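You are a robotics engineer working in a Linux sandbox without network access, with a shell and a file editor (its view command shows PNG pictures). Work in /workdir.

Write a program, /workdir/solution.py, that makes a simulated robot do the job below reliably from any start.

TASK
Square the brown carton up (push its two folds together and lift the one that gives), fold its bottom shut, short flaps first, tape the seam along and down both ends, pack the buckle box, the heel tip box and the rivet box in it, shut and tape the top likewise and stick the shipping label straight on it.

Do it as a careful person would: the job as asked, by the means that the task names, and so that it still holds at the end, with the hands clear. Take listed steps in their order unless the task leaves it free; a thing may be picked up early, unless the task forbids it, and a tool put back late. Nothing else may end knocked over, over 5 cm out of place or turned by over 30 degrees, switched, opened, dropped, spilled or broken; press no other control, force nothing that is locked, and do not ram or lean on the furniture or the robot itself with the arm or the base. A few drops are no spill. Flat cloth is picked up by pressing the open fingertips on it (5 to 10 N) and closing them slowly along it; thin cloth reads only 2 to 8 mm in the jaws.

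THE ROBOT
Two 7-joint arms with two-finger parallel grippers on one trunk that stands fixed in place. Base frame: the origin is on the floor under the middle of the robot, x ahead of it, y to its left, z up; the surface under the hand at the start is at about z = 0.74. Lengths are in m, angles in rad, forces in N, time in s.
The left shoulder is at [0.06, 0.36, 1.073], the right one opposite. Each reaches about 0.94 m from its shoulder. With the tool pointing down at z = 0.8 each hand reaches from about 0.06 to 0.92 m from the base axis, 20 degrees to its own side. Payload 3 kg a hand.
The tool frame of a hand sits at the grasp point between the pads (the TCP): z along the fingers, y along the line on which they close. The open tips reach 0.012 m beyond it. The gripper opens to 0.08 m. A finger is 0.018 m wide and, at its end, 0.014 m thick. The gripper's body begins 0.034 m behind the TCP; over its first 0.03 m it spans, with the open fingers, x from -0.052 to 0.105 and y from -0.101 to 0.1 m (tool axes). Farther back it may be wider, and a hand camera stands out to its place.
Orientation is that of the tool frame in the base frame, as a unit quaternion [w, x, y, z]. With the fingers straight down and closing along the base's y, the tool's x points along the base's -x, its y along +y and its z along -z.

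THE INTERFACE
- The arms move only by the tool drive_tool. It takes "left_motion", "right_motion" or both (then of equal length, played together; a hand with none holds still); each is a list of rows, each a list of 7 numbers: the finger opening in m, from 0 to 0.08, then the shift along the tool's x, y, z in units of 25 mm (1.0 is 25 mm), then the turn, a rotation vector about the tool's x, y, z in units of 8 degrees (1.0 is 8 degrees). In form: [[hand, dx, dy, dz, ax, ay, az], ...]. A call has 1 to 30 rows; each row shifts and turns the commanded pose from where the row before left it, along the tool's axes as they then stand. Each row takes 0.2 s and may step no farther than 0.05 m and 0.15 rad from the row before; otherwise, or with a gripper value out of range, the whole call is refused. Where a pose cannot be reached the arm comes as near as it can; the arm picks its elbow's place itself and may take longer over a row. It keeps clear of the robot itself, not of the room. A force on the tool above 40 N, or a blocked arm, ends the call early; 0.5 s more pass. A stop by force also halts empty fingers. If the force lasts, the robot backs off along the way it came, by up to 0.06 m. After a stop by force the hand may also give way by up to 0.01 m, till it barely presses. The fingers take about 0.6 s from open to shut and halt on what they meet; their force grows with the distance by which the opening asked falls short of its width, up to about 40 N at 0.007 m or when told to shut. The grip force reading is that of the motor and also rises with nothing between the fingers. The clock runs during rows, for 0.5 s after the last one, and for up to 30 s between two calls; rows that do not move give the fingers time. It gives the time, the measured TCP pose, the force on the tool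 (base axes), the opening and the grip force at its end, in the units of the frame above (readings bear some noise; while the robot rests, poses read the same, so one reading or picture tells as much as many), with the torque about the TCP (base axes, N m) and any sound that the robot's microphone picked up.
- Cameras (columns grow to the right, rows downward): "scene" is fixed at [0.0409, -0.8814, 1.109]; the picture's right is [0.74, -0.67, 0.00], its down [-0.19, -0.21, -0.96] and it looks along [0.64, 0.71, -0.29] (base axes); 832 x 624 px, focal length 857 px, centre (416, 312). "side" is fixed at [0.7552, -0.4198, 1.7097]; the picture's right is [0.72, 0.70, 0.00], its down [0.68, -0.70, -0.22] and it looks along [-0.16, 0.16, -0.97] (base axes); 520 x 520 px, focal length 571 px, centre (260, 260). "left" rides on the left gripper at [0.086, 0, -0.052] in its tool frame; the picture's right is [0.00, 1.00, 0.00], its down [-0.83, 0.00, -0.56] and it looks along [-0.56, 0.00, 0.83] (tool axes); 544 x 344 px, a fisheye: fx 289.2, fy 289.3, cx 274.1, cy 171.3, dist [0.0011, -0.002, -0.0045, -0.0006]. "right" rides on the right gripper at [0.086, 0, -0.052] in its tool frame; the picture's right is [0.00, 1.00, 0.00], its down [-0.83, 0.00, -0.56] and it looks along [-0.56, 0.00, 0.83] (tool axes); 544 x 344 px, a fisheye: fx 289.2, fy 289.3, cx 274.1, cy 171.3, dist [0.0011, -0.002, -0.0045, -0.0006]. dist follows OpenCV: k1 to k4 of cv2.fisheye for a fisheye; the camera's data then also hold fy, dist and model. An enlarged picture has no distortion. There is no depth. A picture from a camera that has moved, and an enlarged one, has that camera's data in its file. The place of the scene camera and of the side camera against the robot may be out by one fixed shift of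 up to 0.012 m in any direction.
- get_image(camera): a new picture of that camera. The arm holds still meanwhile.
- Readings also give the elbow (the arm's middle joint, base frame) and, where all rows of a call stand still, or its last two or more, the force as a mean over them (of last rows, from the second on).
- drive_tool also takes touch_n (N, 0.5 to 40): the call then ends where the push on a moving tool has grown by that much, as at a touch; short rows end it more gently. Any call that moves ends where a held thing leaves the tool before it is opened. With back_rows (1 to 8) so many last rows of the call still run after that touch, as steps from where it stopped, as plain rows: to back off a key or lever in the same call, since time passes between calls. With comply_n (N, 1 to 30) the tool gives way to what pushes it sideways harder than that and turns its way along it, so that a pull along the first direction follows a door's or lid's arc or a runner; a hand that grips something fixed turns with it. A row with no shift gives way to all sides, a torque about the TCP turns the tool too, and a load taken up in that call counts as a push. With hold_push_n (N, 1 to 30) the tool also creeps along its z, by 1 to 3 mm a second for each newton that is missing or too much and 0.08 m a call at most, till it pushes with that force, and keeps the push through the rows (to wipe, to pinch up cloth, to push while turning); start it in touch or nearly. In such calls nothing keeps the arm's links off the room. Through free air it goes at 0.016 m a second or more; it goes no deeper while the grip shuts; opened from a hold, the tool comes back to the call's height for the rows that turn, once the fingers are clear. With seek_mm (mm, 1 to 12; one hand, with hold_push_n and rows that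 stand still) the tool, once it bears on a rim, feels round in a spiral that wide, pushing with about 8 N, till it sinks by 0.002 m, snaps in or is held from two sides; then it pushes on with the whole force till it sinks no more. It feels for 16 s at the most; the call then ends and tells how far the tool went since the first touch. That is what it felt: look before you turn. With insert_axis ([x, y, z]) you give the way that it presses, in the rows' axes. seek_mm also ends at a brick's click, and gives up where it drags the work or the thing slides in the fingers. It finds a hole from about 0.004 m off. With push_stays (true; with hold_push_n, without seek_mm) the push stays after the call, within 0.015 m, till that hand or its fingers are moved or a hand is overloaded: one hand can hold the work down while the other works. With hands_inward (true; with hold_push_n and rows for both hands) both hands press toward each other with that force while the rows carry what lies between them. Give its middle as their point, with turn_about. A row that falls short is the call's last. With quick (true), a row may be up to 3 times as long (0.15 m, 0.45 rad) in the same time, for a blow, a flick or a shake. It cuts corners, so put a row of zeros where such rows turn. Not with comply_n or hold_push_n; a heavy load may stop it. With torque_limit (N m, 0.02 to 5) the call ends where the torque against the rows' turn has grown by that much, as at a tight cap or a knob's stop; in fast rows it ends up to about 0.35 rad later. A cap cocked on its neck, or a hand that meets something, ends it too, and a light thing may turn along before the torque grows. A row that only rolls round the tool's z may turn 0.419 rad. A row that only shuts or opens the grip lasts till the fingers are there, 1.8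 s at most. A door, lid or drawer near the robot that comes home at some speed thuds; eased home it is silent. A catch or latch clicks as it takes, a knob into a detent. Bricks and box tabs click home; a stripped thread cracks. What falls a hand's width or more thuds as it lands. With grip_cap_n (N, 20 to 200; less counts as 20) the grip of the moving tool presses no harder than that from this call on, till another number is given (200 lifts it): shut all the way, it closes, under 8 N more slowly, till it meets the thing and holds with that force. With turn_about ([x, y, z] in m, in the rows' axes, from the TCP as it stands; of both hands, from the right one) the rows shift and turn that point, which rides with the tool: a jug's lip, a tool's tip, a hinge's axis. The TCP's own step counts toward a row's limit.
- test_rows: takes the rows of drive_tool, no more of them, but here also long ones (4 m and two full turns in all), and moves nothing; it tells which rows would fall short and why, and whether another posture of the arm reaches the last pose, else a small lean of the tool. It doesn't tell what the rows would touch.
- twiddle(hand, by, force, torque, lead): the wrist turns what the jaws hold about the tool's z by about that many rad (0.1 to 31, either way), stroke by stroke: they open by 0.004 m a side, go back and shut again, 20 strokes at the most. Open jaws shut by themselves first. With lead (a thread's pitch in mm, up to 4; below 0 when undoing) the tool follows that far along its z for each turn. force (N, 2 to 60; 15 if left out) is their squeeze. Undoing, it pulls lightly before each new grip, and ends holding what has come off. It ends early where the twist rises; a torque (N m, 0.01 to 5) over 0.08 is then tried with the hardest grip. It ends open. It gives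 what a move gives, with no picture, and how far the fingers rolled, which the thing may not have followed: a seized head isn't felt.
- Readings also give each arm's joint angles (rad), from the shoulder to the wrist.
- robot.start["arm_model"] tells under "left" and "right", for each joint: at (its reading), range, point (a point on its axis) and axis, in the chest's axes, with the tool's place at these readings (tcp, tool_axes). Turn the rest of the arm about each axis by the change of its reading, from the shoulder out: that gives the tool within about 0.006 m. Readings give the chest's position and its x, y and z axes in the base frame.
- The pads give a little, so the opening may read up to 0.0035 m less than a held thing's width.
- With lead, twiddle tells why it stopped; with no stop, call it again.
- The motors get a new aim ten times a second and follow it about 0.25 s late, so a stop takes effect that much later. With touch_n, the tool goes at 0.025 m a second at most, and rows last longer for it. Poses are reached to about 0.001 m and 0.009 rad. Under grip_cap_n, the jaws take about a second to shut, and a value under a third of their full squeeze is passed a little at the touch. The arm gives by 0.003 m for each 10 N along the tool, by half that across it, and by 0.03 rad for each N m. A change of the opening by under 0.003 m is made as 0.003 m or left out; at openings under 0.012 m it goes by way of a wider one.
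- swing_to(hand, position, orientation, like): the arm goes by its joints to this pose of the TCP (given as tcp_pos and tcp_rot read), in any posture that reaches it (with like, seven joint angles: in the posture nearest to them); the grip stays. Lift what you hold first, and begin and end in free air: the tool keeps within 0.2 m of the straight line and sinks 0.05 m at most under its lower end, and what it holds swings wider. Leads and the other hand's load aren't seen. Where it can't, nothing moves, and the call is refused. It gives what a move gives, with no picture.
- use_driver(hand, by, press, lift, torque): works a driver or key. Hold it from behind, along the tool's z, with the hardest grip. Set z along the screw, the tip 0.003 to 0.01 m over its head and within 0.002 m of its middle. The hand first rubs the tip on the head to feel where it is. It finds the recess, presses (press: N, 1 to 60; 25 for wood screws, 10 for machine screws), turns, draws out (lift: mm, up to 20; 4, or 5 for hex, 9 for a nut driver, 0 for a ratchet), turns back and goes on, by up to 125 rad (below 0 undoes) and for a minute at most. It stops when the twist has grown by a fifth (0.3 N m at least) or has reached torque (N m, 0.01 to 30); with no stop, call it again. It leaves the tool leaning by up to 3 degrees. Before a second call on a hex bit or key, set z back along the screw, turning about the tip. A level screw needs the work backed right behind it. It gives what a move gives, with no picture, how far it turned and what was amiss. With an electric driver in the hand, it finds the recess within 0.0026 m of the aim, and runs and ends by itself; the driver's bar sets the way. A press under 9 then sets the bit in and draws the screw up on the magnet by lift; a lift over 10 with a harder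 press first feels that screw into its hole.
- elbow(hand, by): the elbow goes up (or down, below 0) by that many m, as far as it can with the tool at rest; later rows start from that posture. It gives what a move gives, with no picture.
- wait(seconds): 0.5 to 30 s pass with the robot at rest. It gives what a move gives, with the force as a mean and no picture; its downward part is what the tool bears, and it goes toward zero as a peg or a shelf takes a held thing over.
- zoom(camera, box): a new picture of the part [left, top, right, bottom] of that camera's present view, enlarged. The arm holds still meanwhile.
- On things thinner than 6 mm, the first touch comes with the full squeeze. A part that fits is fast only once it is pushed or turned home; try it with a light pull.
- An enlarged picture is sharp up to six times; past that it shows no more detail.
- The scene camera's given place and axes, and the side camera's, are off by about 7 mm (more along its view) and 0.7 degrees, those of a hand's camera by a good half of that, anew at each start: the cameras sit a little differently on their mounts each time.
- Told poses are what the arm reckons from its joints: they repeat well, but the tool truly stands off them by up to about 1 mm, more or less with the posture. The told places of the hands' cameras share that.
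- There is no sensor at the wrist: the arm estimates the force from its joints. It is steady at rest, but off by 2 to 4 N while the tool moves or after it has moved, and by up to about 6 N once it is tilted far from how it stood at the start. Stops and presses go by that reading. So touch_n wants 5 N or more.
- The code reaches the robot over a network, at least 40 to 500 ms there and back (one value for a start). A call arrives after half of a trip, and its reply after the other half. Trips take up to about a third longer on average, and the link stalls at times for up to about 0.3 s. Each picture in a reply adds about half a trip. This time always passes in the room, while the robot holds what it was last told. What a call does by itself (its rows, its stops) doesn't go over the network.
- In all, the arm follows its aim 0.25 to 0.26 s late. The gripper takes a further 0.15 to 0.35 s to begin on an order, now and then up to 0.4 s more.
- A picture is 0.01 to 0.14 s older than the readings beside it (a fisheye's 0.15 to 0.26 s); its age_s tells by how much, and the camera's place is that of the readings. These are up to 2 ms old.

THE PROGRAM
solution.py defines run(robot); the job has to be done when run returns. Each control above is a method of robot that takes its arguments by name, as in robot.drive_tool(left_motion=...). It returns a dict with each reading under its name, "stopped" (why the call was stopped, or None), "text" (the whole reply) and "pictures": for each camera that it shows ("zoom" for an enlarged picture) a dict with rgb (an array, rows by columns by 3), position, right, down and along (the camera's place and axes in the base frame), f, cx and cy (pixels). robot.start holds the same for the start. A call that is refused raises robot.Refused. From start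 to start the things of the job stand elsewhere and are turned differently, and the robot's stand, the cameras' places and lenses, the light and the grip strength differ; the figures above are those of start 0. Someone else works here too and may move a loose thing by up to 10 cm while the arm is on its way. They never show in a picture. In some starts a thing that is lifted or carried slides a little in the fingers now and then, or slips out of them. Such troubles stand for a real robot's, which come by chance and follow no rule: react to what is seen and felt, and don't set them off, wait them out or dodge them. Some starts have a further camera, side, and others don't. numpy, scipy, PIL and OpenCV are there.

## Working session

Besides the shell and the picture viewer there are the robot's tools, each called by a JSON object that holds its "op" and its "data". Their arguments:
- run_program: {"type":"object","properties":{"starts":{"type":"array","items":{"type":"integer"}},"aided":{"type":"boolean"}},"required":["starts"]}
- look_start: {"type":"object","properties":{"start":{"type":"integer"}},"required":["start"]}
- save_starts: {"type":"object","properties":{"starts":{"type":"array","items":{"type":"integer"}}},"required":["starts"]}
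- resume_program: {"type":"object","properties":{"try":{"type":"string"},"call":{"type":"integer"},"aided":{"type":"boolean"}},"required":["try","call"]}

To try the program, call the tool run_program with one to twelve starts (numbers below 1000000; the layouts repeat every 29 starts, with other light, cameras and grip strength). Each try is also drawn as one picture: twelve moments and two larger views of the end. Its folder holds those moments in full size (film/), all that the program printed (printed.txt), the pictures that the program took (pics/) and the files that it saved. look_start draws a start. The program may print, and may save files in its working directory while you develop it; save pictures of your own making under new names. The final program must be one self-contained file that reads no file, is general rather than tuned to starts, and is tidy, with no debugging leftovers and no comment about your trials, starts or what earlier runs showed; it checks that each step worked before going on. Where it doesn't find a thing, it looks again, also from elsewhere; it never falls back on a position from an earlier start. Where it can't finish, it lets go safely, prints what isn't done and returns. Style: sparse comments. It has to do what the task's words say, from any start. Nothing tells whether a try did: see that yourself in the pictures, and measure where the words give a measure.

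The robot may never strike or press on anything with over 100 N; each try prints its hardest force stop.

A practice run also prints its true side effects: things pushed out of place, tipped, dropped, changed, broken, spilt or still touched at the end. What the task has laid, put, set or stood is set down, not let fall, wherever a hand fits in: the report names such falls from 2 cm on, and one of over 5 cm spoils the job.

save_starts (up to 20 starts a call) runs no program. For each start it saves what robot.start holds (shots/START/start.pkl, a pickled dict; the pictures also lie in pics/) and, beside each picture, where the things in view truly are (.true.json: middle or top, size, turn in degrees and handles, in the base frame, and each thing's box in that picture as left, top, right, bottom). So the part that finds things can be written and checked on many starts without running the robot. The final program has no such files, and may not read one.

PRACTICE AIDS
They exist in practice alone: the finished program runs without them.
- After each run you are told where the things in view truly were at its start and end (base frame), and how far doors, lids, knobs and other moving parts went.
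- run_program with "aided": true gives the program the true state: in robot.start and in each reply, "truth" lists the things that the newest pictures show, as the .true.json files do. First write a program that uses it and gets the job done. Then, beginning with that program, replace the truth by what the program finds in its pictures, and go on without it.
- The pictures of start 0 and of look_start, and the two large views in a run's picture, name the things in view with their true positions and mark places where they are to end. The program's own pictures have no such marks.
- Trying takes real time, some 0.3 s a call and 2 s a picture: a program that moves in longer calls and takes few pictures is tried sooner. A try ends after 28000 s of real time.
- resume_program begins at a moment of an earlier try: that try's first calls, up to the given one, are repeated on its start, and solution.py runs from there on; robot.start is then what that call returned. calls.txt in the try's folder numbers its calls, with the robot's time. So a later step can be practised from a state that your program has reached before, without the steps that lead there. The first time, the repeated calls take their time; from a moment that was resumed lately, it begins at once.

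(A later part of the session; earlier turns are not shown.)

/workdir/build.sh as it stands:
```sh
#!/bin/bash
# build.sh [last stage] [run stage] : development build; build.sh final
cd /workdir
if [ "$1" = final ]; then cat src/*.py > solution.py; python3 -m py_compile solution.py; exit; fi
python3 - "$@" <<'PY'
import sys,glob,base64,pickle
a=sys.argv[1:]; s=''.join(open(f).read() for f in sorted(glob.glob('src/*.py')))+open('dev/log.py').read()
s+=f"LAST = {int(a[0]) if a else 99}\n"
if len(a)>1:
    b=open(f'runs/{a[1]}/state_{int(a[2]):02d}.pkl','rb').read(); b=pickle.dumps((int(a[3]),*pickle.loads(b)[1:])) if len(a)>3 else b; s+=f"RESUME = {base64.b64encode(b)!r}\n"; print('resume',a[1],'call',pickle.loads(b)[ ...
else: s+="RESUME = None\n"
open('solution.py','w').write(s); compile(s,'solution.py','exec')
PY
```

{"op": "run_program", "data": {"starts": [100,101,102,103,104,105,106,107,108,109,110,111]}}

```text
start 100: the program ran to its end; ended at 844 s after 416 calls; force stops 0; side effects: none; picture: runs/080_start100/film.png
truly, at the start (base frame, m): brown carton middle [0.542, -0.286, 0.742], turned -83.0 degrees; buckle box middle [0.504, 0.095, 0.766], turned -16.0 degrees; brown carton inside top [0.5, -0.291, 0.818], turned -83.0 degrees; heel tip box middle [0.48, 0.01, 0.767], turned -16.0 degrees; rivet box middle [0.457, -0.071, 0.764], turned -16.0 degrees; shipping label middle [0.675, -0.028, 0.815], turned -96.0 degrees; order board middle [0.471, 0.016, 0.744], turned -106.0 degrees; brown carton left bottom flap middle [0.457, -0.266, 0.748], turned to 0.0 degrees (shut 90.0, open 0.0); brown carton front bottom flap middle [0.457, -0.296, 0.742], turned to 0.0 degrees (shut 90.0, open 0.0); brown carton left wall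 middle [0.539, -0.256, 0.748], turned to 2.0 degrees (shut 90.0, open 0.0); brown carton back bottom flap middle [0.474, -0.445, 0.751], turned to 0.0 degrees (shut 90.0, open 0.0); brown carton back wall middle [0.56, -0.435, 0.751], turned to 178.0 degrees (shut 90.0, open 0.0); brown carton right bottom flap middle [0.482, -0.475, 0.744], turned to -0.0 degrees (shut 90.0, open 0.0); brown carton left top flap middle [0.62, -0.246, 0.748], turned to 0.0 degrees (shut 90.0, open 0.0); brown carton front top flap middle [0.628, -0.276, 0.742], turned to 0.0 degrees (shut 90.0, open 0.0); label feeder middle [0.713, -0.033, 0.777], turned -96.0 degrees
truly, at the end (base frame, m): brown carton middle [0.598, -0.298, 0.79], turned -172.0 degrees; buckle box middle [0.587, -0.22, 0.761], turned -82.0 degrees; brown carton inside top [0.587, -0.222, 0.748], turned -172.0 degrees; heel tip box middle [0.639, -0.214, 0.766], turned -81.0 degrees; rivet box middle [0.531, -0.224, 0.763], turned -83.0 degrees; shipping label middle [0.58, -0.182, 0.84], turned -82.0 degrees; red tape gun middle [0.548, -0.606, 0.769], turned 4.0 degrees
truly, parts that move: brown carton left bottom flap turns from 90 (shut) to 0 (open) degrees: 0 at the start, 0 to 107.7 on the way, 89.7 at the end; brown carton front bottom flap turns from 90 (shut) to 0 (open) degrees: 0 at the start, -0.4 to 90.3 on the way, 90 at the end; brown carton left wall turns from 90 (shut) to 0 (open) degrees: 2 at the start, 2 to 134.7 on the way, 89.7 at the end; brown carton back bottom flap turns from 90 (shut) to 0 (open) degrees: 0 at the start, -1.9 to 90.3 on the way, 90 at the end; brown carton back wall turns from 90 (shut) to 0 (open) degrees: 178 at the start, 45.3 to 178 on the way, 90.3 at the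 end; brown carton right bottom flap turns from 90 (shut) to 0 (open) degrees: -0 at the start, -0 to 113.1 on the way, 89.7 at the end; brown carton left top flap turns from 90 (shut) to 0 (open) degrees: 0 at the start, -3.1 to 108.8 on the way, 90 at the end; brown carton front top flap turns from 90 (shut) to 0 (open) degrees: 0 at the start, -0.2 to 90.3 on the way, 90.2 at the end

start 101: the program ran to its end; ended at 981 s after 454 calls; force stops 0; side effects: none; picture: runs/080_start101/film.png
truly, at the start (base frame, m): brown carton middle [0.611, -0.153, 0.742], turned -70.0 degrees; buckle box middle [0.487, 0.2, 0.766], turned 94.0 degrees; brown carton inside top [0.572, -0.167, 0.818], turned -70.0 degrees; heel tip box middle [0.575, 0.206, 0.767], turned 94.0 degrees; rivet box middle [0.659, 0.213, 0.764], turned 94.0 degrees; shipping label middle [0.808, 0.078, 0.815], turned -104.0 degrees; brown carton left bottom flap middle [0.523, -0.152, 0.748], turned to 0.0 degrees (shut 90.0, open 0.0); brown carton front bottom flap middle [0.53, -0.182, 0.742], turned to 0.0 degrees (shut 90.0, open 0.0); brown carton left wall middle [0.601, -0.124, 0.748], turned to 2.0 degrees (shut 90.0, open 0.0); brown carton back bottom flap middle [0.58, -0.323, 0.751], turned to 0.0 degrees (shut 90.0, open 0.0); brown carton back wall middle [0.661, -0.294, 0.751], turned to 178.0 degrees (shut 90.0, open 0.0); brown carton right bottom flap middle [0.594, -0.35, 0.744], turned to -0.0 degrees (shut 90.0, open 0.0); brown carton left top flap middle [0.679, -0.097, 0.748], turned to 0.0 degrees (shut 90.0, open 0.0); brown carton front top flap middle [0.693, -0.124, 0.742], turned to 0.0 degrees (shut 90.0, open 0.0); order board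 middle [0.573, 0.196, 0.744], turned 4.0 degrees; brown carton right wall middle [0.672, -0.323, 0.744], turned to 2.0 degrees (shut 90.0, open 0.0)
truly, at the end (base frame, m): brown carton middle [0.597, -0.245, 0.79], turned -168.0 degrees; buckle box middle [0.58, -0.171, 0.761], turned 102.0 degrees; brown carton inside top [0.581, -0.17, 0.748], turned -168.0 degrees; heel tip box middle [0.634, -0.158, 0.766], turned 102.0 degrees; rivet box middle [0.525, -0.183, 0.763], turned 103.0 degrees; shipping label middle [0.575, -0.133, 0.84], turned -77.0 degrees; red tape gun middle [0.671, -0.614, 0.769], turned 20.0 degrees; order board middle [0.573, 0.196, 0.744], turned 4.0 degrees
truly, parts that move: brown carton left bottom flap turns from 90 (shut) to 0 (open) degrees: 0 at the start, 0 to 109.6 on the way, 89.7 at the end; brown carton front bottom flap turns from 90 (shut) to 0 (open) degrees: 0 at the start, -0.5 to 90.3 on the way, 90 at the end; brown carton left wall turns from 90 (shut) to 0 (open) degrees: 2 at the start, 2 to 134.9 on the way, 89.7 at the end; brown carton back bottom flap turns from 90 (shut) to 0 (open) degrees: 0 at the start, -2.1 to 90.3 on the way, 90 at the end; brown carton back wall turns from 90 (shut) to 0 (open) degrees: 178 at the start, 45.1 to 178 on the way, 90.3 at the end; brown carton right bottom flap turns from 90 (shut) to 0 (open) degrees: -0 at the start, -0 to 112.5 on the way, 89.7 at the end; brown carton left top flap turns from 90 (shut) to 0 (open) degrees: 0 at the start, -3.1 to 112.9 on the way, 89.9 at the end; brown carton front top flap turns from 90 (shut) to 0 (open) degrees: 0 at the start, -0.4 to 90.3 on the way, 90.2 at the end
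Trying again: a held thing slipped out

start 102: the program ran to its end; ended at 965 s after 428 calls; force stops 0; side effects: none; picture: runs/080_start102/film.png
truly, at the start (base frame, m): brown carton middle [0.494, -0.224, 0.742], turned -16.0 degrees; buckle box middle [0.452, 0.066, 0.766], turned -169.0 degrees; brown carton inside top [0.482, -0.264, 0.818], turned -16.0 degrees; heel tip box middle [0.436, 0.152, 0.767], turned -169.0 degrees; rivet box middle [0.42, 0.235, 0.764], turned -169.0 degrees; shipping label middle [0.708, 0.114, 0.815], turned -102.0 degrees; order board middle [0.446, 0.151, 0.744], turned 101.0 degrees; label feeder middle [0.746, 0.106, 0.777], turned -102.0 degrees; brown carton front bottom flap middle [0.47, -0.307, 0.742], turned to 0.0 degrees (shut 90.0, open 0.0); brown carton left bottom flap middle [0.442, -0.295, 0.748], turned to 0.0 degrees (shut 90.0, open 0.0); brown carton back bottom flap middle [0.614, -0.349, 0.751], turned to 0.0 degrees (shut 90.0, open 0.0); brown carton right bottom flap middle [0.644, -0.354, 0.744], turned to -0.0 degrees (shut 90.0, open 0.0); brown carton left wall middle [0.465, -0.215, 0.748], turned to 2.0 degrees (shut 90.0, open 0.0); brown carton back wall middle [0.638, -0.266, 0.751], turned to 178.0 degrees (shut 90.0, open 0.0); red tape gun middle [0.525, -0.557, 0.769], turned 10.0 degrees; brown carton left top flap middle [0.489, -0.136, 0.748], turned to 0.0 degrees (shut 90.0, open 0.0)
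truly, at the end (base frame, m): brown carton middle [0.604, -0.246, 0.79], turned -167.0 degrees; buckle box middle [0.585, -0.169, 0.761], turned 103.0 degrees; brown carton inside top [0.586, -0.172, 0.748], turned -167.0 degrees; heel tip box middle [0.64, -0.158, 0.766], turned 101.0 degrees; rivet box middle [0.537, -0.186, 0.763], turned 104.0 degrees; shipping label middle [0.573, -0.134, 0.84], turned -77.0 degrees; red tape gun middle [0.524, -0.562, 0.769], turned 10.0 degrees; order board middle [0.446, 0.151, 0.744], turned 101.0 degrees; folded blue t-shirt middle [0.704, 0.588, 0.777], turned -89.0 degrees; folded blue t-shirt middle [0.711, 0.591, 0.757], turned -91.0 degrees
truly, parts that move: brown carton front bottom flap turns from 90 (shut) to 0 (open) degrees: 0 at the start, -0.7 to 90.3 on the way, 90 at the end; brown carton left bottom flap turns from 90 (shut) to 0 (open) degrees: 0 at the start, 0 to 109.6 on the way, 89.7 at the end; brown carton back bottom flap turns from 90 (shut) to 0 (open) degrees: 0 at the start, -2 to 90.3 on the way, 90 at the end; brown carton right bottom flap turns from 90 (shut) to 0 (open) degrees: -0 at the start, -0 to 111.7 on the way, 89.7 at the end; brown carton left wall turns from 90 (shut) to 0 (open) degrees: 2 at the start, 2 to 135 on the way, 89.6 at the end; brown carton back wall turns from 90 (shut) to 0 (open) degrees: 178 at the start, 45 to 178 on the way, 90.4 at the end; brown carton left top flap turns from 90 (shut) to 0 (open) degrees: 0 at the start, -3.3 to 111 on the way, 89.9 at the end; brown carton front top flap turns from 90 (shut) to 0 (open) degrees: 0 at the start, -0.4 to 90.3 on the way, 90.2 at the end

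start 103: the program ran to its end; ended at 1078 s after 456 calls; force stops 0; side effects: none; picture: runs/080_start103/film.png
truly, at the start (base frame, m): brown carton middle [0.596, -0.113, 0.742], turned -79.0 degrees; buckle box middle [0.584, 0.247, 0.766], turned -39.0 degrees; brown carton inside top [0.555, -0.121, 0.818], turned -79.0 degrees; heel tip box middle [0.529, 0.178, 0.767], turned -39.0 degrees; rivet box middle [0.476, 0.113, 0.764], turned -39.0 degrees; shipping label middle [0.697, 0.163, 0.815], turned -91.0 degrees; brown carton back wall middle [0.624, -0.26, 0.751], turned to 178.0 degrees (shut 90.0, open 0.0); brown carton back bottom flap middle [0.54, -0.276, 0.751], turned to 0.0 degrees (shut 90.0, open 0.0); brown carton right wall middle [0.63, -0.29, 0.744], turned to 2.0 degrees (shut 90.0, open 0.0); brown carton left wall middle [0.59, -0.083, 0.748], turned to 2.0 degrees (shut 90.0, open 0.0); brown carton back top flap middle [0.709, -0.243, 0.751], turned to 0.0 degrees (shut 90.0, open 0.0); label feeder middle [0.735, 0.162, 0.777], turned -91.0 degrees; brown carton front bottom flap middle [0.511, -0.129, 0.742], turned to 0.0 degrees (shut 90.0, open 0.0); brown carton right bottom flap middle [0.549, -0.305, 0.744], turned to -0.0 degrees (shut 90.0, open 0.0); brown carton left bottom flap middle [0.509, -0.099, 0.748], turned to 0.0 degrees (shut 90.0, open 0.0); brown carton front top flap middle [0.681, -0.096, 0.742], turned to 0.0 degrees (shut 90.0, open 0.0)
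truly, at the end (base frame, m): brown carton middle [0.599, -0.244, 0.79], turned -168.0 degrees; buckle box middle [0.583, -0.167, 0.761], turned -78.0 degrees; brown carton inside top [0.584, -0.169, 0.748], turned -168.0 degrees; rivet box middle [0.529, -0.18, 0.763], turned -78.0 degrees; shipping label middle [0.575, -0.131, 0.84], turned -78.0 degrees; red tape gun middle [0.556, -0.457, 0.769], turned -5.0 degrees; order board middle [0.523, 0.187, 0.744], turned -129.0 degrees; brown carton front top flap middle [0.592, -0.206, 0.838], turned to 90.2 degrees (shut 90.0, open 0.0); brown carton right top flap middle [0.516, -0.182, 0.834], turned to 89.9 degrees (shut 90.0, open 0.0)
truly, parts that move: brown carton back wall turns from 90 (shut) to 0 (open) degrees: 178 at the start, 45.5 to 178 on the way, 90.4 at the end; brown carton back bottom flap turns from 90 (shut) to 0 (open) degrees: 0 at the start, -2.1 to 90.3 on the way, 90 at the end; brown carton right wall turns from 90 (shut) to 0 (open) degrees: 2 at the start, 2 to 134.5 on the way, 89.6 at the end; brown carton left wall turns from 90 (shut) to 0 (open) degrees: 2 at the start, 2 to 134.5 on the way, 89.6 at the end; brown carton back top flap turns from 90 (shut) to 0 (open) degrees: 0 at the start, -0.1 to 90.3 on the way, 90.3 at the end; brown carton front bottom flap turns from 90 (shut) to 0 (open) degrees: 0 at the start, -0.5 to 90.3 on the way, 90 at the end; brown carton right bottom flap turns from 90 (shut) to 0 (open) degrees: -0 at the start, -0 to 114.9 on the way, 89.7 at the end; brown carton left bottom flap turns from 90 (shut) to 0 (open) degrees: 0 at the start, 0 to 108.4 on the way, 89.7 at the end
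Trying again: a held thing slipped out

start 104: the program ran to its end; ended at 975 s after 505 calls; force stops 0; side effects: none; picture: runs/080_start104/film.png
truly, at the start (base frame, m): brown carton middle [0.601, -0.119, 0.742], turned -70.0 degrees; buckle box middle [0.641, 0.25, 0.766], turned -12.0 degrees; brown carton inside top [0.561, -0.133, 0.818], turned -70.0 degrees; heel tip box middle [0.623, 0.164, 0.767], turned -12.0 degrees; rivet box middle [0.606, 0.082, 0.764], turned -12.0 degrees; shipping label middle [0.773, 0.08, 0.815], turned -87.0 degrees; order board middle [0.614, 0.169, 0.744], turned -102.0 degrees; brown carton back bottom flap middle [0.571, -0.289, 0.751], turned to 0.0 degrees (shut 90.0, open 0.0); brown carton back wall middle [0.652, -0.26, 0.751], turned to 178.0 degrees (shut 90.0, open 0.0); brown carton right bottom flap middle [0.585, -0.316, 0.744], turned to -0.0 degrees (shut 90.0, open 0.0); brown carton right wall middle [0.662, -0.288, 0.744], turned to 2.0 degrees (shut 90.0, open 0.0); brown carton back top flap middle [0.733, -0.23, 0.751], turned to 0.0 degrees (shut 90.0, open 0.0); brown carton front bottom flap middle [0.52, -0.148, 0.742], turned to 0.0 degrees (shut 90.0, open 0.0); brown carton right top flap middle [0.74, -0.26, 0.744], turned to -0.0 degrees (shut 90.0, open 0.0); brown carton left bottom flap middle [0.513, -0.119, 0.748], turned to 0.0 degrees (shut 90.0, open 0.0); brown carton left wall middle [0.59, -0.091, 0.748], turned to 2.0 degrees (shut 90.0, open 0.0)
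truly, at the end (base frame, m): brown carton middle [0.598, -0.251, 0.79], turned -171.0 degrees; buckle box middle [0.585, -0.174, 0.761], turned -81.0 degrees; brown carton inside top [0.586, -0.175, 0.748], turned -171.0 degrees; heel tip box middle [0.639, -0.165, 0.766], turned -81.0 degrees; rivet box middle [0.529, -0.183, 0.763], turned -81.0 degrees; shipping label middle [0.578, -0.136, 0.84], turned -80.0 degrees; red tape gun middle [0.661, -0.514, 0.769], turned 6.0 degrees; order board middle [0.614, 0.169, 0.744], turned -102.0 degrees
truly, parts that move: brown carton back bottom flap turns from 90 (shut) to 0 (open) degrees: 0 at the start, -2 to 90.3 on the way, 90 at the end; brown carton back wall turns from 90 (shut) to 0 (open) degrees: 178 at the start, 45.6 to 178 on the way, 90.4 at the end; brown carton right bottom flap turns from 90 (shut) to 0 (open) degrees: -0 at the start, -0 to 113.1 on the way, 89.7 at the end; brown carton right wall turns from 90 (shut) to 0 (open) degrees: 2 at the start, 2 to 134.4 on the way, 89.6 at the end; brown carton back top flap turns from 90 (shut) to 0 (open) degrees: 0 at the start, -0.3 to 90.3 on the way, 90.3 at the end; brown carton front bottom flap turns from 90 (shut) to 0 (open) degrees: 0 at the start, -0.8 to 90.3 on the way, 90 at the end; brown carton right top flap turns from 90 (shut) to 0 (open) degrees: -0 at the start, -2.2 to 111.7 on the way, 90 at the end; brown carton left bottom flap turns from 90 (shut) to 0 (open) degrees: 0 at the start, 0 to 107.4 on the way, 89.7 at the end
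Trying again: the roller did not meet the carton

start 105: the program ran to its end; ended at 1008 s after 422 calls; force stops 0; side effects: none; picture: runs/080_start105/film.png
truly, at the start (base frame, m): brown carton middle [0.51, -0.24, 0.742], turned -58.0 degrees; buckle box middle [0.471, 0.043, 0.766], turned 161.0 degrees; brown carton inside top [0.474, -0.263, 0.818], turned -58.0 degrees; heel tip box middle [0.499, 0.127, 0.767], turned 161.0 degrees; rivet box middle [0.526, 0.206, 0.764], turned 161.0 degrees; shipping label middle [0.689, 0.058, 0.815], turned -94.0 degrees; order board middle [0.508, 0.121, 0.744], turned 71.0 degrees; brown carton left bottom flap middle [0.424, -0.259, 0.748], turned to 0.0 degrees (shut 90.0, open 0.0); brown carton left wall middle [0.494, -0.215, 0.748], turned to 2.0 degrees (shut 90.0, open 0.0); label feeder middle [0.726, 0.056, 0.777], turned -94.0 degrees; brown carton front bottom flap middle [0.437, -0.287, 0.742], turned to 0.0 degrees (shut 90.0, open 0.0); brown carton left top flap middle [0.563, -0.171, 0.748], turned to 0.0 degrees (shut 90.0, open 0.0); brown carton front top flap middle [0.583, -0.194, 0.742], turned to 0.0 degrees (shut 90.0, open 0.0); brown carton back bottom flap middle [0.517, -0.413, 0.751], turned to 0.0 degrees (shut 90.0, open 0.0); brown carton back wall middle [0.59, -0.367, 0.751], turned to 178.0 degrees (shut 90.0, open 0.0); brown carton right bottom flap middle [0.537, -0.437, 0.744], turned to -0.0 degrees (shut 90.0, open 0.0)
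truly, at the end (base frame, m): brown carton middle [0.595, -0.244, 0.79], turned -167.0 degrees; buckle box middle [0.576, -0.168, 0.761], turned 103.0 degrees; brown carton inside top [0.578, -0.169, 0.748], turned -167.0 degrees; heel tip box middle [0.631, -0.156, 0.766], turned 103.0 degrees; rivet box middle [0.52, -0.181, 0.763], turned 103.0 degrees; shipping label middle [0.567, -0.133, 0.84], turned -77.0 degrees; red tape gun middle [0.565, -0.618, 0.769], turned -10.0 degrees; folded blue t-shirt middle [0.705, 0.538, 0.777], turned -89.0 degrees; order board middle [0.508, 0.121, 0.744], turned 71.0 degrees; folded blue t-shirt middle [0.712, 0.541, 0.757], turned -91.0 degrees; shirt board middle [0.69, 0.54, 0.744], turned -90.0 degrees
truly, parts that move: brown carton left bottom flap turns from 90 (shut) to 0 (open) degrees: 0 at the start, 0 to 108.7 on the way, 89.7 at the end; brown carton left wall turns from 90 (shut) to 0 (open) degrees: 2 at the start, 2 to 134.5 on the way, 89.7 at the end; brown carton front bottom flap turns from 90 (shut) to 0 (open) degrees: 0 at the start, -0.7 to 90.3 on the way, 90 at the end; brown carton left top flap turns from 90 (shut) to 0 (open) degrees: 0 at the start, -3.5 to 111.2 on the way, 89.9 at the end; brown carton front top flap turns from 90 (shut) to 0 (open) degrees: 0 at the start, -0.5 to 90.3 on the way, 90.2 at the end; brown carton back bottom flap turns from 90 (shut) to 0 (open) degrees: 0 at the start, -2 to 90.3 on the way, 90 at the end; brown carton back wall turns from 90 (shut) to 0 (open) degrees: 178 at the start, 45.5 to 178 on the way, 90.3 at the end; brown carton right bottom flap turns from 90 (shut) to 0 (open) degrees: -0 at the start, -0 to 111.2 on the way, 89.7 at the end

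start 106: the program ran to its end; ended at 1567 s after 658 calls; force stops 0; side effects: none; picture: runs/080_start106/film.png
truly, at the start (base frame, m): brown carton middle [0.687, -0.181, 0.742], turned -80.0 degrees; buckle box middle [0.593, 0.065, 0.766], turned 163.0 degrees; brown carton inside top [0.646, -0.189, 0.818], turned -80.0 degrees; heel tip box middle [0.618, 0.149, 0.767], turned 163.0 degrees; rivet box middle [0.642, 0.229, 0.764], turned 163.0 degrees; shipping label middle [0.796, 0.044, 0.815], turned -85.0 degrees; brown carton front bottom flap middle [0.602, -0.196, 0.742], turned to 0.0 degrees (shut 90.0, open 0.0); brown carton back bottom flap middle [0.628, -0.344, 0.751], turned to 0.0 degrees (shut 90.0, open 0.0); brown carton left bottom flap middle [0.601, -0.166, 0.748], turned to 0.0 degrees (shut 90.0, open 0.0); brown carton right bottom flap middle [0.637, -0.373, 0.744], turned to -0.0 degrees (shut 90.0, open 0.0); brown carton back wall middle [0.713, -0.329, 0.751], turned to 178.0 degrees (shut 90.0, open 0.0); brown carton left wall middle [0.682, -0.152, 0.748], turned to 2.0 degrees (shut 90.0, open 0.0); brown carton right wall middle [0.718, -0.359, 0.744], turned to 2.0 degrees (shut 90.0, open 0.0); brown carton left top flap middle [0.764, -0.138, 0.748], turned to 0.0 degrees (shut 90.0, open 0.0); brown carton front top flap middle [0.773, -0.167, 0.742], turned to 0.0 degrees (shut 90.0, open 0.0); brown carton back top flap middle [0.798, -0.315, 0.751], turned to 0.0 degrees (shut 90.0, open 0.0)
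truly, at the end (base frame, m): brown carton middle [0.597, -0.245, 0.79], turned -167.0 degrees; buckle box middle [0.579, -0.168, 0.761], turned 102.0 degrees; brown carton inside top [0.579, -0.17, 0.748], turned -167.0 degrees; heel tip box middle [0.631, -0.157, 0.766], turned 102.0 degrees; shipping label middle [0.796, 0.044, 0.815], turned -85.0 degrees; red tape gun middle [0.67, -0.575, 0.769], turned 14.0 degrees; order board middle [0.627, 0.144, 0.744], turned 73.0 degrees
truly, parts that move: brown carton front bottom flap turns from 90 (shut) to 0 (open) degrees: 0 at the start, -0.7 to 90.3 on the way, 90 at the end; brown carton back bottom flap turns from 90 (shut) to 0 (open) degrees: 0 at the start, -2 to 90.3 on the way, 90 at the end; brown carton left bottom flap turns from 90 (shut) to 0 (open) degrees: 0 at the start, 0 to 108.8 on the way, 89.7 at the end; brown carton right bottom flap turns from 90 (shut) to 0 (open) degrees: -0 at the start, -0 to 112.9 on the way, 89.7 at the end; brown carton back wall turns from 90 (shut) to 0 (open) degrees: 178 at the start, 45 to 178 on the way, 90.4 at the end; brown carton left wall turns from 90 (shut) to 0 (open) degrees: 2 at the start, 2 to 135 on the way, 89.6 at the end; brown carton right wall turns from 90 (shut) to 0 (open) degrees: 2 at the start, 2 to 135 on the way, 89.6 at the end; brown carton left top flap turns from 90 (shut) to 0 (open) degrees: 0 at the start, -2.6 to 111.4 on the way, 87.4 at the end
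Trying again: the tape did not take on the far end
Trying again: the tape did not take on the far end
Trying again: the tape did not take on the far end
Trying again: the tape did not take on the far end
Trying again: the tape did not take on the far end
Trying again: the tape did not take on the far end
Stopped: the tape would not stick. Not done: taping the top, labelling, putting the tape gun back

start 107: the program ran to its end; ended at 844 s after 411 calls; force stops 0; side effects: none; picture: runs/080_start107/film.png
truly, at the start (base frame, m): brown carton middle [0.561, -0.236, 0.742], turned -82.0 degrees; buckle box middle [0.596, 0.008, 0.766], turned -130.0 degrees; brown carton inside top [0.519, -0.242, 0.818], turned -82.0 degrees; heel tip box middle [0.529, 0.065, 0.767], turned -130.0 degrees; rivet box middle [0.465, 0.119, 0.764], turned -130.0 degrees; shipping label middle [0.731, -0.106, 0.815], turned -104.0 degrees; order board middle [0.538, 0.07, 0.744], turned 140.0 degrees; brown carton left bottom flap middle [0.475, -0.217, 0.748], turned to 0.0 degrees (shut 90.0, open 0.0); brown carton front bottom flap middle [0.475, -0.248, 0.742], turned to 0.0 degrees (shut 90.0, open 0.0); brown carton back bottom flap middle [0.495, -0.396, 0.751], turned to 0.0 degrees (shut 90.0, open 0.0); brown carton left wall middle [0.557, -0.206, 0.748], turned to 2.0 degrees (shut 90.0, open 0.0); brown carton right bottom flap middle [0.503, -0.426, 0.744], turned to -0.0 degrees (shut 90.0, open 0.0); brown carton back wall middle [0.581, -0.385, 0.751], turned to 178.0 degrees (shut 90.0, open 0.0); label feeder middle [0.768, -0.115, 0.777], turned -104.0 degrees; brown carton left top flap middle [0.639, -0.196, 0.748], turned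 to 0.0 degrees (shut 90.0, open 0.0); brown carton right wall middle [0.585, -0.415, 0.744], turned to 2.0 degrees (shut 90.0, open 0.0)
truly, at the end (base frame, m): brown carton middle [0.588, -0.364, 0.79], turned -176.0 degrees; buckle box middle [0.584, -0.289, 0.761], turned 95.0 degrees; brown carton inside top [0.583, -0.288, 0.748], turned -176.0 degrees; heel tip box middle [0.634, -0.285, 0.766], turned -85.0 degrees; rivet box middle [0.523, -0.29, 0.763], turned -85.0 degrees; shipping label middle [0.579, -0.25, 0.84], turned -86.0 degrees; red tape gun middle [0.623, -0.712, 0.769], turned 18.0 degrees; order board middle [0.538, 0.07, 0.744], turned 140.0 degrees; folded blue t-shirt middle [0.754, 0.438, 0.777], turned -89.0 degrees
truly, parts that move: brown carton left bottom flap turns from 90 (shut) to 0 (open) degrees: 0 at the start, 0 to 113 on the way, 89.7 at the end; brown carton front bottom flap turns from 90 (shut) to 0 (open) degrees: 0 at the start, -0.7 to 90.3 on the way, 90 at the end; brown carton back bottom flap turns from 90 (shut) to 0 (open) degrees: 0 at the start, -2 to 90.3 on the way, 90 at the end; brown carton left wall turns from 90 (shut) to 0 (open) degrees: 2 at the start, 2 to 135 on the way, 89.3 at the end; brown carton right bottom flap turns from 90 (shut) to 0 (open) degrees: -0 at the start, -0 to 110.3 on the way, 89.7 at the end; brown carton back wall turns from 90 (shut) to 0 (open) degrees: 178 at the start, 45 to 178 on the way, 90.7 at the end; brown carton left top flap turns from 90 (shut) to 0 (open) degrees: 0 at the start, -3.5 to 110.7 on the way, 89.9 at the end; brown carton right wall turns from 90 (shut) to 0 (open) degrees: 2 at the start, 2 to 135 on the way, 89.3 at the end

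start 108: the program ran to its end; ended at 899 s after 415 calls; force stops 0; side effects: none; picture: runs/080_start108/film.png
truly, at the start (base frame, m): brown carton middle [0.629, -0.337, 0.742], turned -71.0 degrees; buckle box middle [0.618, 0.05, 0.766], turned -8.0 degrees; brown carton inside top [0.589, -0.35, 0.818], turned -71.0 degrees; heel tip box middle [0.606, -0.038, 0.767], turned -8.0 degrees; rivet box middle [0.595, -0.121, 0.764], turned -8.0 degrees; shipping label middle [0.78, -0.05, 0.815], turned -106.0 degrees; order board middle [0.597, -0.033, 0.744], turned -98.0 degrees; brown carton front bottom flap middle [0.548, -0.364, 0.742], turned to 0.0 degrees (shut 90.0, open 0.0); brown carton left bottom flap middle [0.542, -0.334, 0.748], turned to 0.0 degrees (shut 90.0, open 0.0); brown carton back bottom flap middle [0.596, -0.506, 0.751], turned to 0.0 degrees (shut 90.0, open 0.0); brown carton right bottom flap middle [0.609, -0.534, 0.744], turned to -0.0 degrees (shut 90.0, open 0.0); brown carton left wall middle [0.62, -0.308, 0.748], turned to 2.0 degrees (shut 90.0, open 0.0); brown carton back wall middle [0.677, -0.479, 0.751], turned to 178.0 degrees (shut 90.0, open 0.0); brown carton left top flap middle [0.698, -0.282, 0.748], turned to 0.0 degrees (shut 90.0, open 0.0); brown carton front top flap middle [0.711, -0.309, 0.742], turned to 0.0 degrees (shut 90.0, open 0.0); brown carton back top flap middle [0.759, -0.451, 0.751], turned to 0.0 degrees (shut 90.0, open 0.0)
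truly, at the end (base frame, m): brown carton middle [0.589, -0.344, 0.79], turned -175.0 degrees; buckle box middle [0.581, -0.266, 0.761], turned -85.0 degrees; brown carton inside top [0.582, -0.267, 0.748], turned -175.0 degrees; heel tip box middle [0.637, -0.261, 0.766], turned -85.0 degrees; rivet box middle [0.525, -0.272, 0.763], turned -84.0 degrees; shipping label middle [0.578, -0.229, 0.84], turned -85.0 degrees; red tape gun middle [0.652, -0.738, 0.769], turned -6.0 degrees
truly, parts that move: brown carton front bottom flap turns from 90 (shut) to 0 (open) degrees: 0 at the start, -0.4 to 90.3 on the way, 90 at the end; brown carton left bottom flap turns from 90 (shut) to 0 (open) degrees: 0 at the start, 0 to 105.8 on the way, 89.7 at the end; brown carton back bottom flap turns from 90 (shut) to 0 (open) degrees: 0 at the start, -1.9 to 90.3 on the way, 90 at the end; brown carton right bottom flap turns from 90 (shut) to 0 (open) degrees: -0 at the start, -0 to 116.8 on the way, 89.7 at the end; brown carton left wall turns from 90 (shut) to 0 (open) degrees: 2 at the start, 2 to 134.9 on the way, 89.6 at the end; brown carton back wall turns from 90 (shut) to 0 (open) degrees: 178 at the start, 45.1 to 178 on the way, 90.4 at the end; brown carton left top flap turns from 90 (shut) to 0 (open) degrees: 0 at the start, -3.1 to 111.9 on the way, 89.9 at the end; brown carton front top flap turns from 90 (shut) to 0 (open) degrees: 0 at the start, -0.5 to 90.3 on the way, 90.2 at the end

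start 109: the program ran to its end; ended at 1099 s after 487 calls; force stops 0; side effects: none; picture: runs/080_start109/film.png
truly, at the start (base frame, m): brown carton middle [0.661, -0.242, 0.742], turned -101.0 degrees; buckle box middle [0.626, -0.022, 0.766], turned -168.0 degrees; brown carton inside top [0.619, -0.235, 0.818], turned -101.0 degrees; heel tip box middle [0.608, 0.064, 0.767], turned -168.0 degrees; rivet box middle [0.591, 0.146, 0.764], turned -168.0 degrees; shipping label middle [0.809, 0.053, 0.815], turned -80.0 degrees; brown carton back bottom flap middle [0.548, -0.374, 0.751], turned to 0.0 degrees (shut 90.0, open 0.0); brown carton right bottom flap middle [0.546, -0.404, 0.744], turned to -0.0 degrees (shut 90.0, open 0.0); brown carton back wall middle [0.633, -0.39, 0.751], turned to 178.0 degrees (shut 90.0, open 0.0); order board middle [0.618, 0.063, 0.744], turned 102.0 degrees; brown carton right wall middle [0.627, -0.419, 0.744], turned to 2.0 degrees (shut 90.0, open 0.0); brown carton front bottom flap middle [0.576, -0.226, 0.742], turned to 0.0 degrees (shut 90.0, open 0.0); brown carton back top flap middle [0.718, -0.405, 0.751], turned to 0.0 degrees (shut 90.0, open 0.0); brown carton left bottom flap middle [0.585, -0.198, 0.748], turned to 0.0 degrees (shut 90.0, open 0.0); brown carton right top flap middle [0.709, -0.434, 0.744], turned to -0.0 degrees (shut 90.0, open 0.0); brown carton left wall middle [0.666, -0.213, 0.748], turned to 2.0 degrees (shut 90.0, open 0.0)
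truly, at the end (base frame, m): brown carton middle [0.604, -0.245, 0.79], turned -166.0 degrees; buckle box middle [0.583, -0.172, 0.761], turned 103.0 degrees; brown carton inside top [0.585, -0.171, 0.748], turned -166.0 degrees; heel tip box middle [0.636, -0.158, 0.766], turned 104.0 degrees; rivet box middle [0.535, -0.184, 0.763], turned 102.0 degrees; shipping label middle [0.575, -0.135, 0.84], turned -75.0 degrees; red tape gun middle [0.662, -0.611, 0.769], turned -17.0 degrees
truly, parts that move: brown carton back bottom flap turns from 90 (shut) to 0 (open) degrees: 0 at the start, -2.1 to 90.3 on the way, 90 at the end; brown carton right bottom flap turns from 90 (shut) to 0 (open) degrees: -0 at the start, -0 to 112.2 on the way, 89.7 at the end; brown carton back wall turns from 90 (shut) to 0 (open) degrees: 178 at the start, 45.1 to 178 on the way, 90.4 at the end; brown carton right wall turns from 90 (shut) to 0 (open) degrees: 2 at the start, 2 to 134.9 on the way, 89.6 at the end; brown carton front bottom flap turns from 90 (shut) to 0 (open) degrees: 0 at the start, -0.4 to 90.3 on the way, 90 at the end; brown carton back top flap turns from 90 (shut) to 0 (open) degrees: 0 at the start, -0.3 to 90.3 on the way, 90.3 at the end; brown carton left bottom flap turns from 90 (shut) to 0 (open) degrees: 0 at the start, 0 to 108.3 on the way, 89.7 at the end; brown carton right top flap turns from 90 (shut) to 0 (open) degrees: -0 at the start, -2.5 to 115.5 on the way, 90 at the end

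start 110: the program ran to its end; ended at 968 s after 420 calls; force stops 0; side effects: none; picture: runs/080_start110/film.png
truly, at the start (base frame, m): brown carton middle [0.541, -0.257, 0.742], turned -86.0 degrees; buckle box middle [0.583, 0.007, 0.766], turned -68.0 degrees; brown carton inside top [0.499, -0.26, 0.818], turned -86.0 degrees; heel tip box middle [0.501, -0.027, 0.767], turned -68.0 degrees; rivet box middle [0.424, -0.059, 0.764], turned -68.0 degrees; shipping label middle [0.685, -0.011, 0.815], turned -89.0 degrees; order board middle [0.5, -0.016, 0.744], turned -158.0 degrees; brown carton back bottom flap middle [0.466, -0.413, 0.751], turned to 0.0 degrees (shut 90.0, open 0.0); brown carton right bottom flap middle [0.472, -0.443, 0.744], turned to -0.0 degrees (shut 90.0, open 0.0); brown carton back wall middle [0.552, -0.407, 0.751], turned to 178.0 degrees (shut 90.0, open 0.0); label feeder middle [0.723, -0.01, 0.777], turned -89.0 degrees; brown carton back top flap middle [0.638, -0.4, 0.751], turned to 0.0 degrees (shut 90.0, open 0.0); red tape gun middle [0.559, -0.651, 0.769], turned 14.0 degrees; brown carton left wall middle [0.538, -0.227, 0.748], turned to 2.0 degrees (shut 90.0, open 0.0); brown carton front bottom flap middle [0.455, -0.264, 0.742], turned to 0.0 degrees (shut 90.0, open 0.0); brown carton left bottom flap middle [0.456, -0.234, 0.748], turned to 0.0 degrees (shut 90.0, open 0.0)
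truly, at the end (base frame, m): brown carton middle [0.593, -0.286, 0.79], turned -170.0 degrees; buckle box middle [0.581, -0.21, 0.761], turned 101.0 degrees; brown carton inside top [0.58, -0.211, 0.748], turned -170.0 degrees; heel tip box middle [0.633, -0.2, 0.766], turned 100.0 degrees; rivet box middle [0.525, -0.219, 0.763], turned 100.0 degrees; shipping label middle [0.573, -0.172, 0.84], turned -80.0 degrees; red tape gun middle [0.561, -0.652, 0.769], turned 14.0 degrees; shirt board middle [0.69, 0.49, 0.744], turned -90.0 degrees
truly, parts that move: brown carton back bottom flap turns from 90 (shut) to 0 (open) degrees: 0 at the start, -2 to 90.3 on the way, 90 at the end; brown carton right bottom flap turns from 90 (shut) to 0 (open) degrees: -0 at the start, -0 to 110.6 on the way, 89.7 at the end; brown carton back wall turns from 90 (shut) to 0 (open) degrees: 178 at the start, 45.4 to 178 on the way, 90.5 at the end; brown carton back top flap turns from 90 (shut) to 0 (open) degrees: 0 at the start, 0 to 90.3 on the way, 90.3 at the end; brown carton left wall turns from 90 (shut) to 0 (open) degrees: 2 at the start, 2 to 134.6 on the way, 89.5 at the end; brown carton front bottom flap turns from 90 (shut) to 0 (open) degrees: 0 at the start, -0.5 to 90.3 on the way, 90 at the end; brown carton left bottom flap turns from 90 (shut) to 0 (open) degrees: 0 at the start, 0 to 114.1 on the way, 89.7 at the end; brown carton left top flap turns from 90 (shut) to 0 (open) degrees: 0 at the start, -3.7 to 105.9 on the way, 89.9 at the end

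start 111: the program ran to its end; ended at 875 s after 426 calls; force stops 0; side effects: none; picture: runs/080_start111/film.png
truly, at the start (base frame, m): brown carton middle [0.644, -0.294, 0.742], turned -56.0 degrees; buckle box middle [0.589, 0.022, 0.766], turned 169.0 degrees; brown carton inside top [0.61, -0.318, 0.818], turned -56.0 degrees; heel tip box middle [0.607, 0.109, 0.767], turned 169.0 degrees; rivet box middle [0.623, 0.191, 0.764], turned 169.0 degrees; shipping label middle [0.777, -0.017, 0.815], turned -112.0 degrees; brown carton left bottom flap middle [0.559, -0.316, 0.748], turned to 0.0 degrees (shut 90.0, open 0.0); brown carton front bottom flap middle [0.573, -0.343, 0.742], turned to 0.0 degrees (shut 90.0, open 0.0); order board middle [0.616, 0.104, 0.744], turned 79.0 degrees; brown carton left wall middle [0.627, -0.27, 0.748], turned to 2.0 degrees (shut 90.0, open 0.0); brown carton left top flap middle [0.695, -0.223, 0.748], turned to 0.0 degrees (shut 90.0, open 0.0); brown carton back bottom flap middle [0.658, -0.467, 0.751], turned to 0.0 degrees (shut 90.0, open 0.0); brown carton front top flap middle [0.716, -0.246, 0.742], turned to 0.0 degrees (shut 90.0, open 0.0); brown carton back wall middle [0.729, -0.418, 0.751], turned to 178.0 degrees (shut 90.0, open 0.0); brown carton right bottom flap middle [0.678, -0.49, 0.744], turned to -0.0 degrees (shut 90.0, open 0.0); label feeder middle [0.812, -0.031, 0.777], turned -112.0 degrees
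truly, at the end (base frame, m): brown carton middle [0.596, -0.278, 0.79], turned -170.0 degrees; buckle box middle [0.582, -0.202, 0.761], turned 100.0 degrees; brown carton inside top [0.583, -0.203, 0.748], turned -170.0 degrees; heel tip box middle [0.636, -0.192, 0.766], turned 99.0 degrees; rivet box middle [0.501, -0.216, 0.763], turned 100.0 degrees; shipping label middle [0.578, -0.164, 0.84], turned -80.0 degrees; red tape gun middle [0.649, -0.671, 0.769], turned -9.0 degrees; order board middle [0.616, 0.103, 0.744], turned 79.0 degrees
truly, parts that move: brown carton left bottom flap turns from 90 (shut) to 0 (open) degrees: 0 at the start, 0 to 108.2 on the way, 89.7 at the end; brown carton front bottom flap turns from 90 (shut) to 0 (open) degrees: 0 at the start, -0.9 to 90.3 on the way, 90 at the end; brown carton left wall turns from 90 (shut) to 0 (open) degrees: 2 at the start, 2 to 134.5 on the way, 89.7 at the end; brown carton left top flap turns from 90 (shut) to 0 (open) degrees: 0 at the start, -3.4 to 111.6 on the way, 90 at the end; brown carton back bottom flap turns from 90 (shut) to 0 (open) degrees: 0 at the start, -2 to 90.3 on the way, 90 at the end; brown carton front top flap turns from 90 (shut) to 0 (open) degrees: 0 at the start, -0.5 to 90.3 on the way, 90.2 at the end; brown carton back wall turns from 90 (shut) to 0 (open) degrees: 178 at the start, 45.5 to 178 on the way, 90.3 at the end; brown carton right bottom flap turns from 90 (shut) to 0 (open) degrees: -0 at the start, -0 to 112.4 on the way, 89.7 at the end
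```

```bash
cd /workdir; cp solution.py v/solution_080.py; ls runs/080_start106 runs/080_start106/film; head -c 1500 runs/080_start106/calls.txt; echo; sed -n 330,420p runs/080_start106/calls.txt | cut -c1-140
```

```text
runs/080_start106:
calls.txt
film
film.png
pics
printed.txt
solution.py

runs/080_start106/film:
00_0s.png
01_52s.png
02_96s.png
03_164s.png
04_241s.png
05_382s.png
06_534s.png
07_779s.png
08_913s.png
09_1125s.png
10_1320s.png
11_1567s.png
1 2.3 s drive_tool
2 2.8 s get_image
3 3.4 s get_image
4 5.8 s drive_tool
5 6.4 s get_image
6 7.0 s get_image
7 12.3 s drive_tool
8 12.9 s get_image
9 13.5 s get_image
10 17.4 s drive_tool
11 20.8 s drive_tool
12 27.2 s drive_tool
13 28.9 s drive_tool
14 32.6 s drive_tool
15 33.0 s get_image
16 33.6 s get_image
17 36.2 s drive_tool
18 36.6 s get_image
19 37.2 s get_image
20 39.4 s drive_tool
21 41.7 s swing_to
22 45.4 s drive_tool
23 45.8 s get_image
24 46.5 s get_image
25 48.1 s elbow
26 49.7 s elbow
27 52.2 s drive_tool
28 52.6 s get_image
29 53.3 s get_image
30 61.7 s drive_tool
31 68.0 s drive_tool
32 74.1 s drive_tool
33 75.2 s drive_tool
34 78.0 s drive_tool
35 81.7 s drive_tool
36 90.7 s wait
37 96.2 s drive_tool
38 97.5 s drive_tool
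39 102.6 s drive_tool
40 103.1 s get_image
41 103.7 s get_image
42 105.5 s elbow
43 107.0 s drive_tool
44 111.3 s swing_to
45 114.0 s drive_tool
46 114.4 s get_image
47 115.0 s get_image
48 116.9 s elbow
49 119.3 s drive_tool
50 122.2 s drive_tool
51 123.3 s drive_tool
52 124.6 s drive_tool
53 126.9 s drive_tool
54 127.3 s get_image
55 127.9 s get_image
56 133.5 s drive_tool
57 138.0 s drive_tool
58 139.7 s drive_tool
59 140.8 s drive_tool
60 147.9 s drive_tool
61 151.2 s drive_tool
62 152.9 s drive_tool
63 154.4 s drive_tool
64 155.7 s drive_tool
65 158.2 s drive_tool
66 158.6 s get_image
67 159.4 s get_image
68 161.4 s elbow
69 163.6 s drive_tool
70 164.0 s get_image
71 164.6 s get_image
72 169.3 s drive_tool
73 176.3 s drive_tool
74 185
330 762.9 s drive_tool
331 766.8 s drive_tool
332 769.5 s drive_tool
333 769.9 s get_image
334 772.3 s drive_tool
335 772.7 s get_image
336 774.6 s drive_tool
337 776.7 s drive_tool
338 778.7 s drive_tool
339 779.8 s drive_tool
340 781.5 s drive_tool
341 782.6 s drive_tool
342 783.7 s drive_tool
343 790.6 s drive_tool
344 794.1 s drive_tool
345 800.6 s drive_tool
346 802.4 s drive_tool
347 804.3 s drive_tool
348 806.0 s drive_tool
349 807.7 s drive_tool
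350 809.4 s drive_tool
351 811.1 s drive_tool
352 812.8 s drive_tool
353 817.9 s drive_tool
354 821.4 s drive_tool
355 828.1 s drive_tool
356 831.6 s drive_tool
357 838.7 s drive_tool
358 842.2 s drive_tool
359 844.5 s drive_tool
360 846.8 s drive_tool
361 848.3 s drive_tool
362 850.0 s drive_tool
363 852.5 s drive_tool
364 858.2 s drive_tool
365 860.1 s drive_tool
366 862.5 s drive_tool
367 864.5 s drive_tool
368 866.1 s drive_tool
369 867.5 s drive_tool
370 868.6 s drive_tool
371 869.7 s drive_tool
372 872.4 s drive_tool
373 875.7 s drive_tool
374 876.1 s get_image
375 878.9 s drive_tool
376 879.3 s get_image
377 881.8 s drive_tool
378 882.2 s get_image
379 885.0 s drive_tool
380 885.4 s get_image
381 891.3 s drive_tool
382 891.6 s get_image
383 892.3 s get_image
384 896.0 s drive_tool
385 899.9 s drive_tool
386 901.0 s drive_tool
387 903.7 s drive_tool
388 904.1 s get_image
389 906.5 s drive_tool
390 906.9 s get_image
391 908.7 s drive_tool
392 910.9 s drive_tool
393 912.6 s drive_tool
394 913.7 s drive_tool
395 915.4 s drive_tool
396 916.5 s drive_tool
397 923.3 s drive_tool
398 926.8 s drive_tool
399 933.3 s drive_tool
400 935.2 s drive_tool
401 937.1 s drive_tool
402 938.8 s drive_tool
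403 940.5 s drive_tool
404 942.3 s drive_tool
405 947.2 s drive_tool
406 950.7 s drive_tool
407 957.4 s drive_tool
408 960.9 s drive_tool
409 967.8 s drive_tool
410 971.3 s drive_tool
411 973.6 s drive_tool
412 976.0 s drive_tool
413 977.5 s drive_tool
414 979.2 s drive_tool
415 981.6 s drive_tool
416 987.3 s drive_tool
417 989.2 s drive_tool
418 991.6 s drive_tool
419 993.6 s drive_tool
420 995.1 s drive_tool
```

View /workdir/runs/080_start106/film.png

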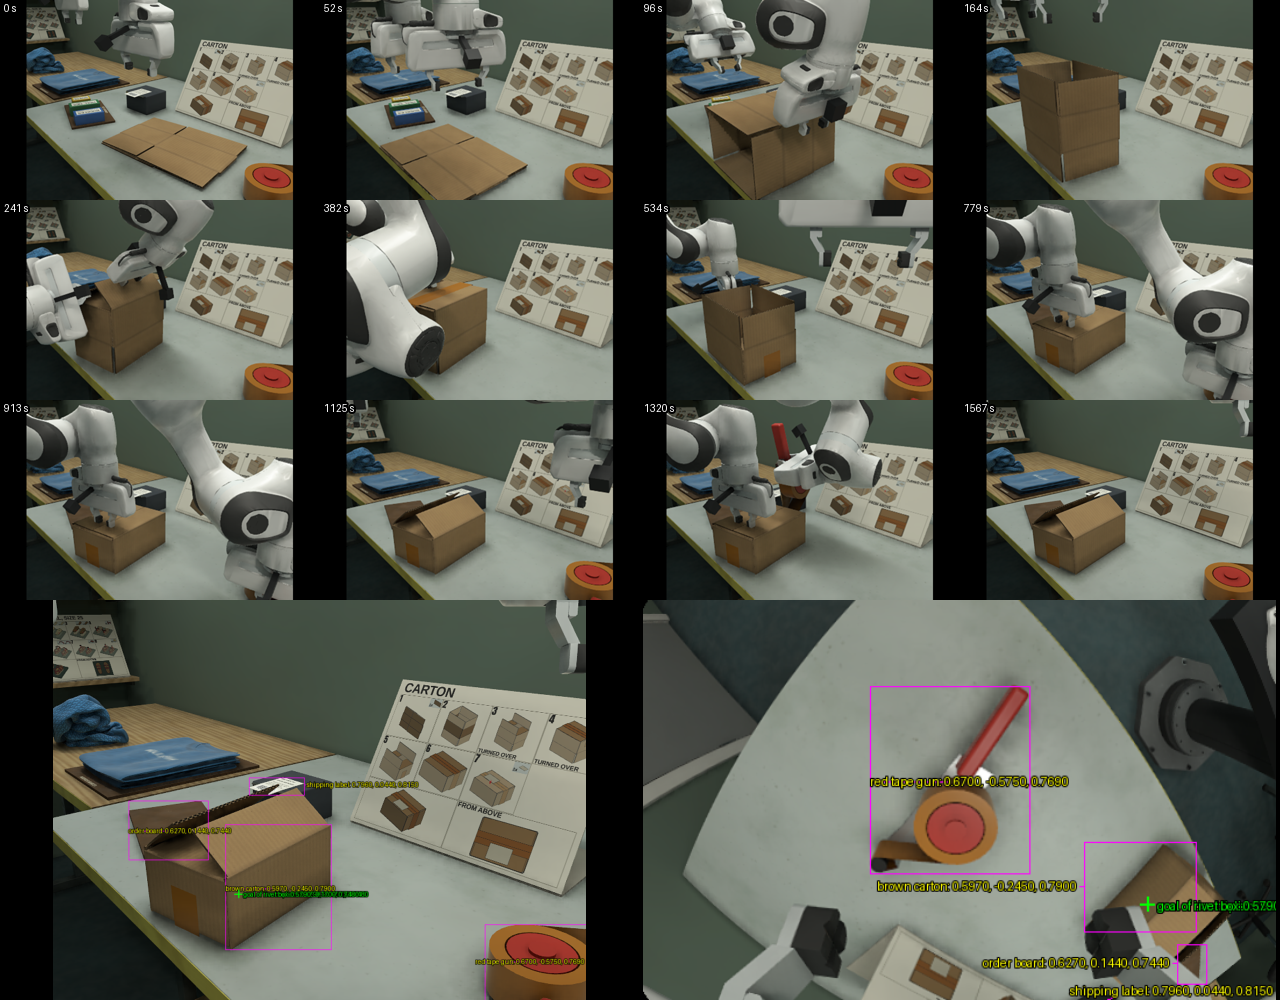

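```bash
cd /workdir; for r in runs/080_*; do echo "$(basename $r) swings: $(grep swing $r/calls.txt | cut -d' ' -f1 | tr '\n' ' ')"; done; ./build.sh
```

```text
080_start100 swings: 
080_start101 swings: 21 43 
080_start102 swings: 46 69 
080_start103 swings: 37 
080_start104 swings: 37 44 
080_start105 swings: 28 
080_start106 swings: 21 44 647 
080_start107 swings: 21 242 
080_start108 swings: 
080_start109 swings: 278 
080_start110 swings: 
080_start111 swings: 29 36 416 
```

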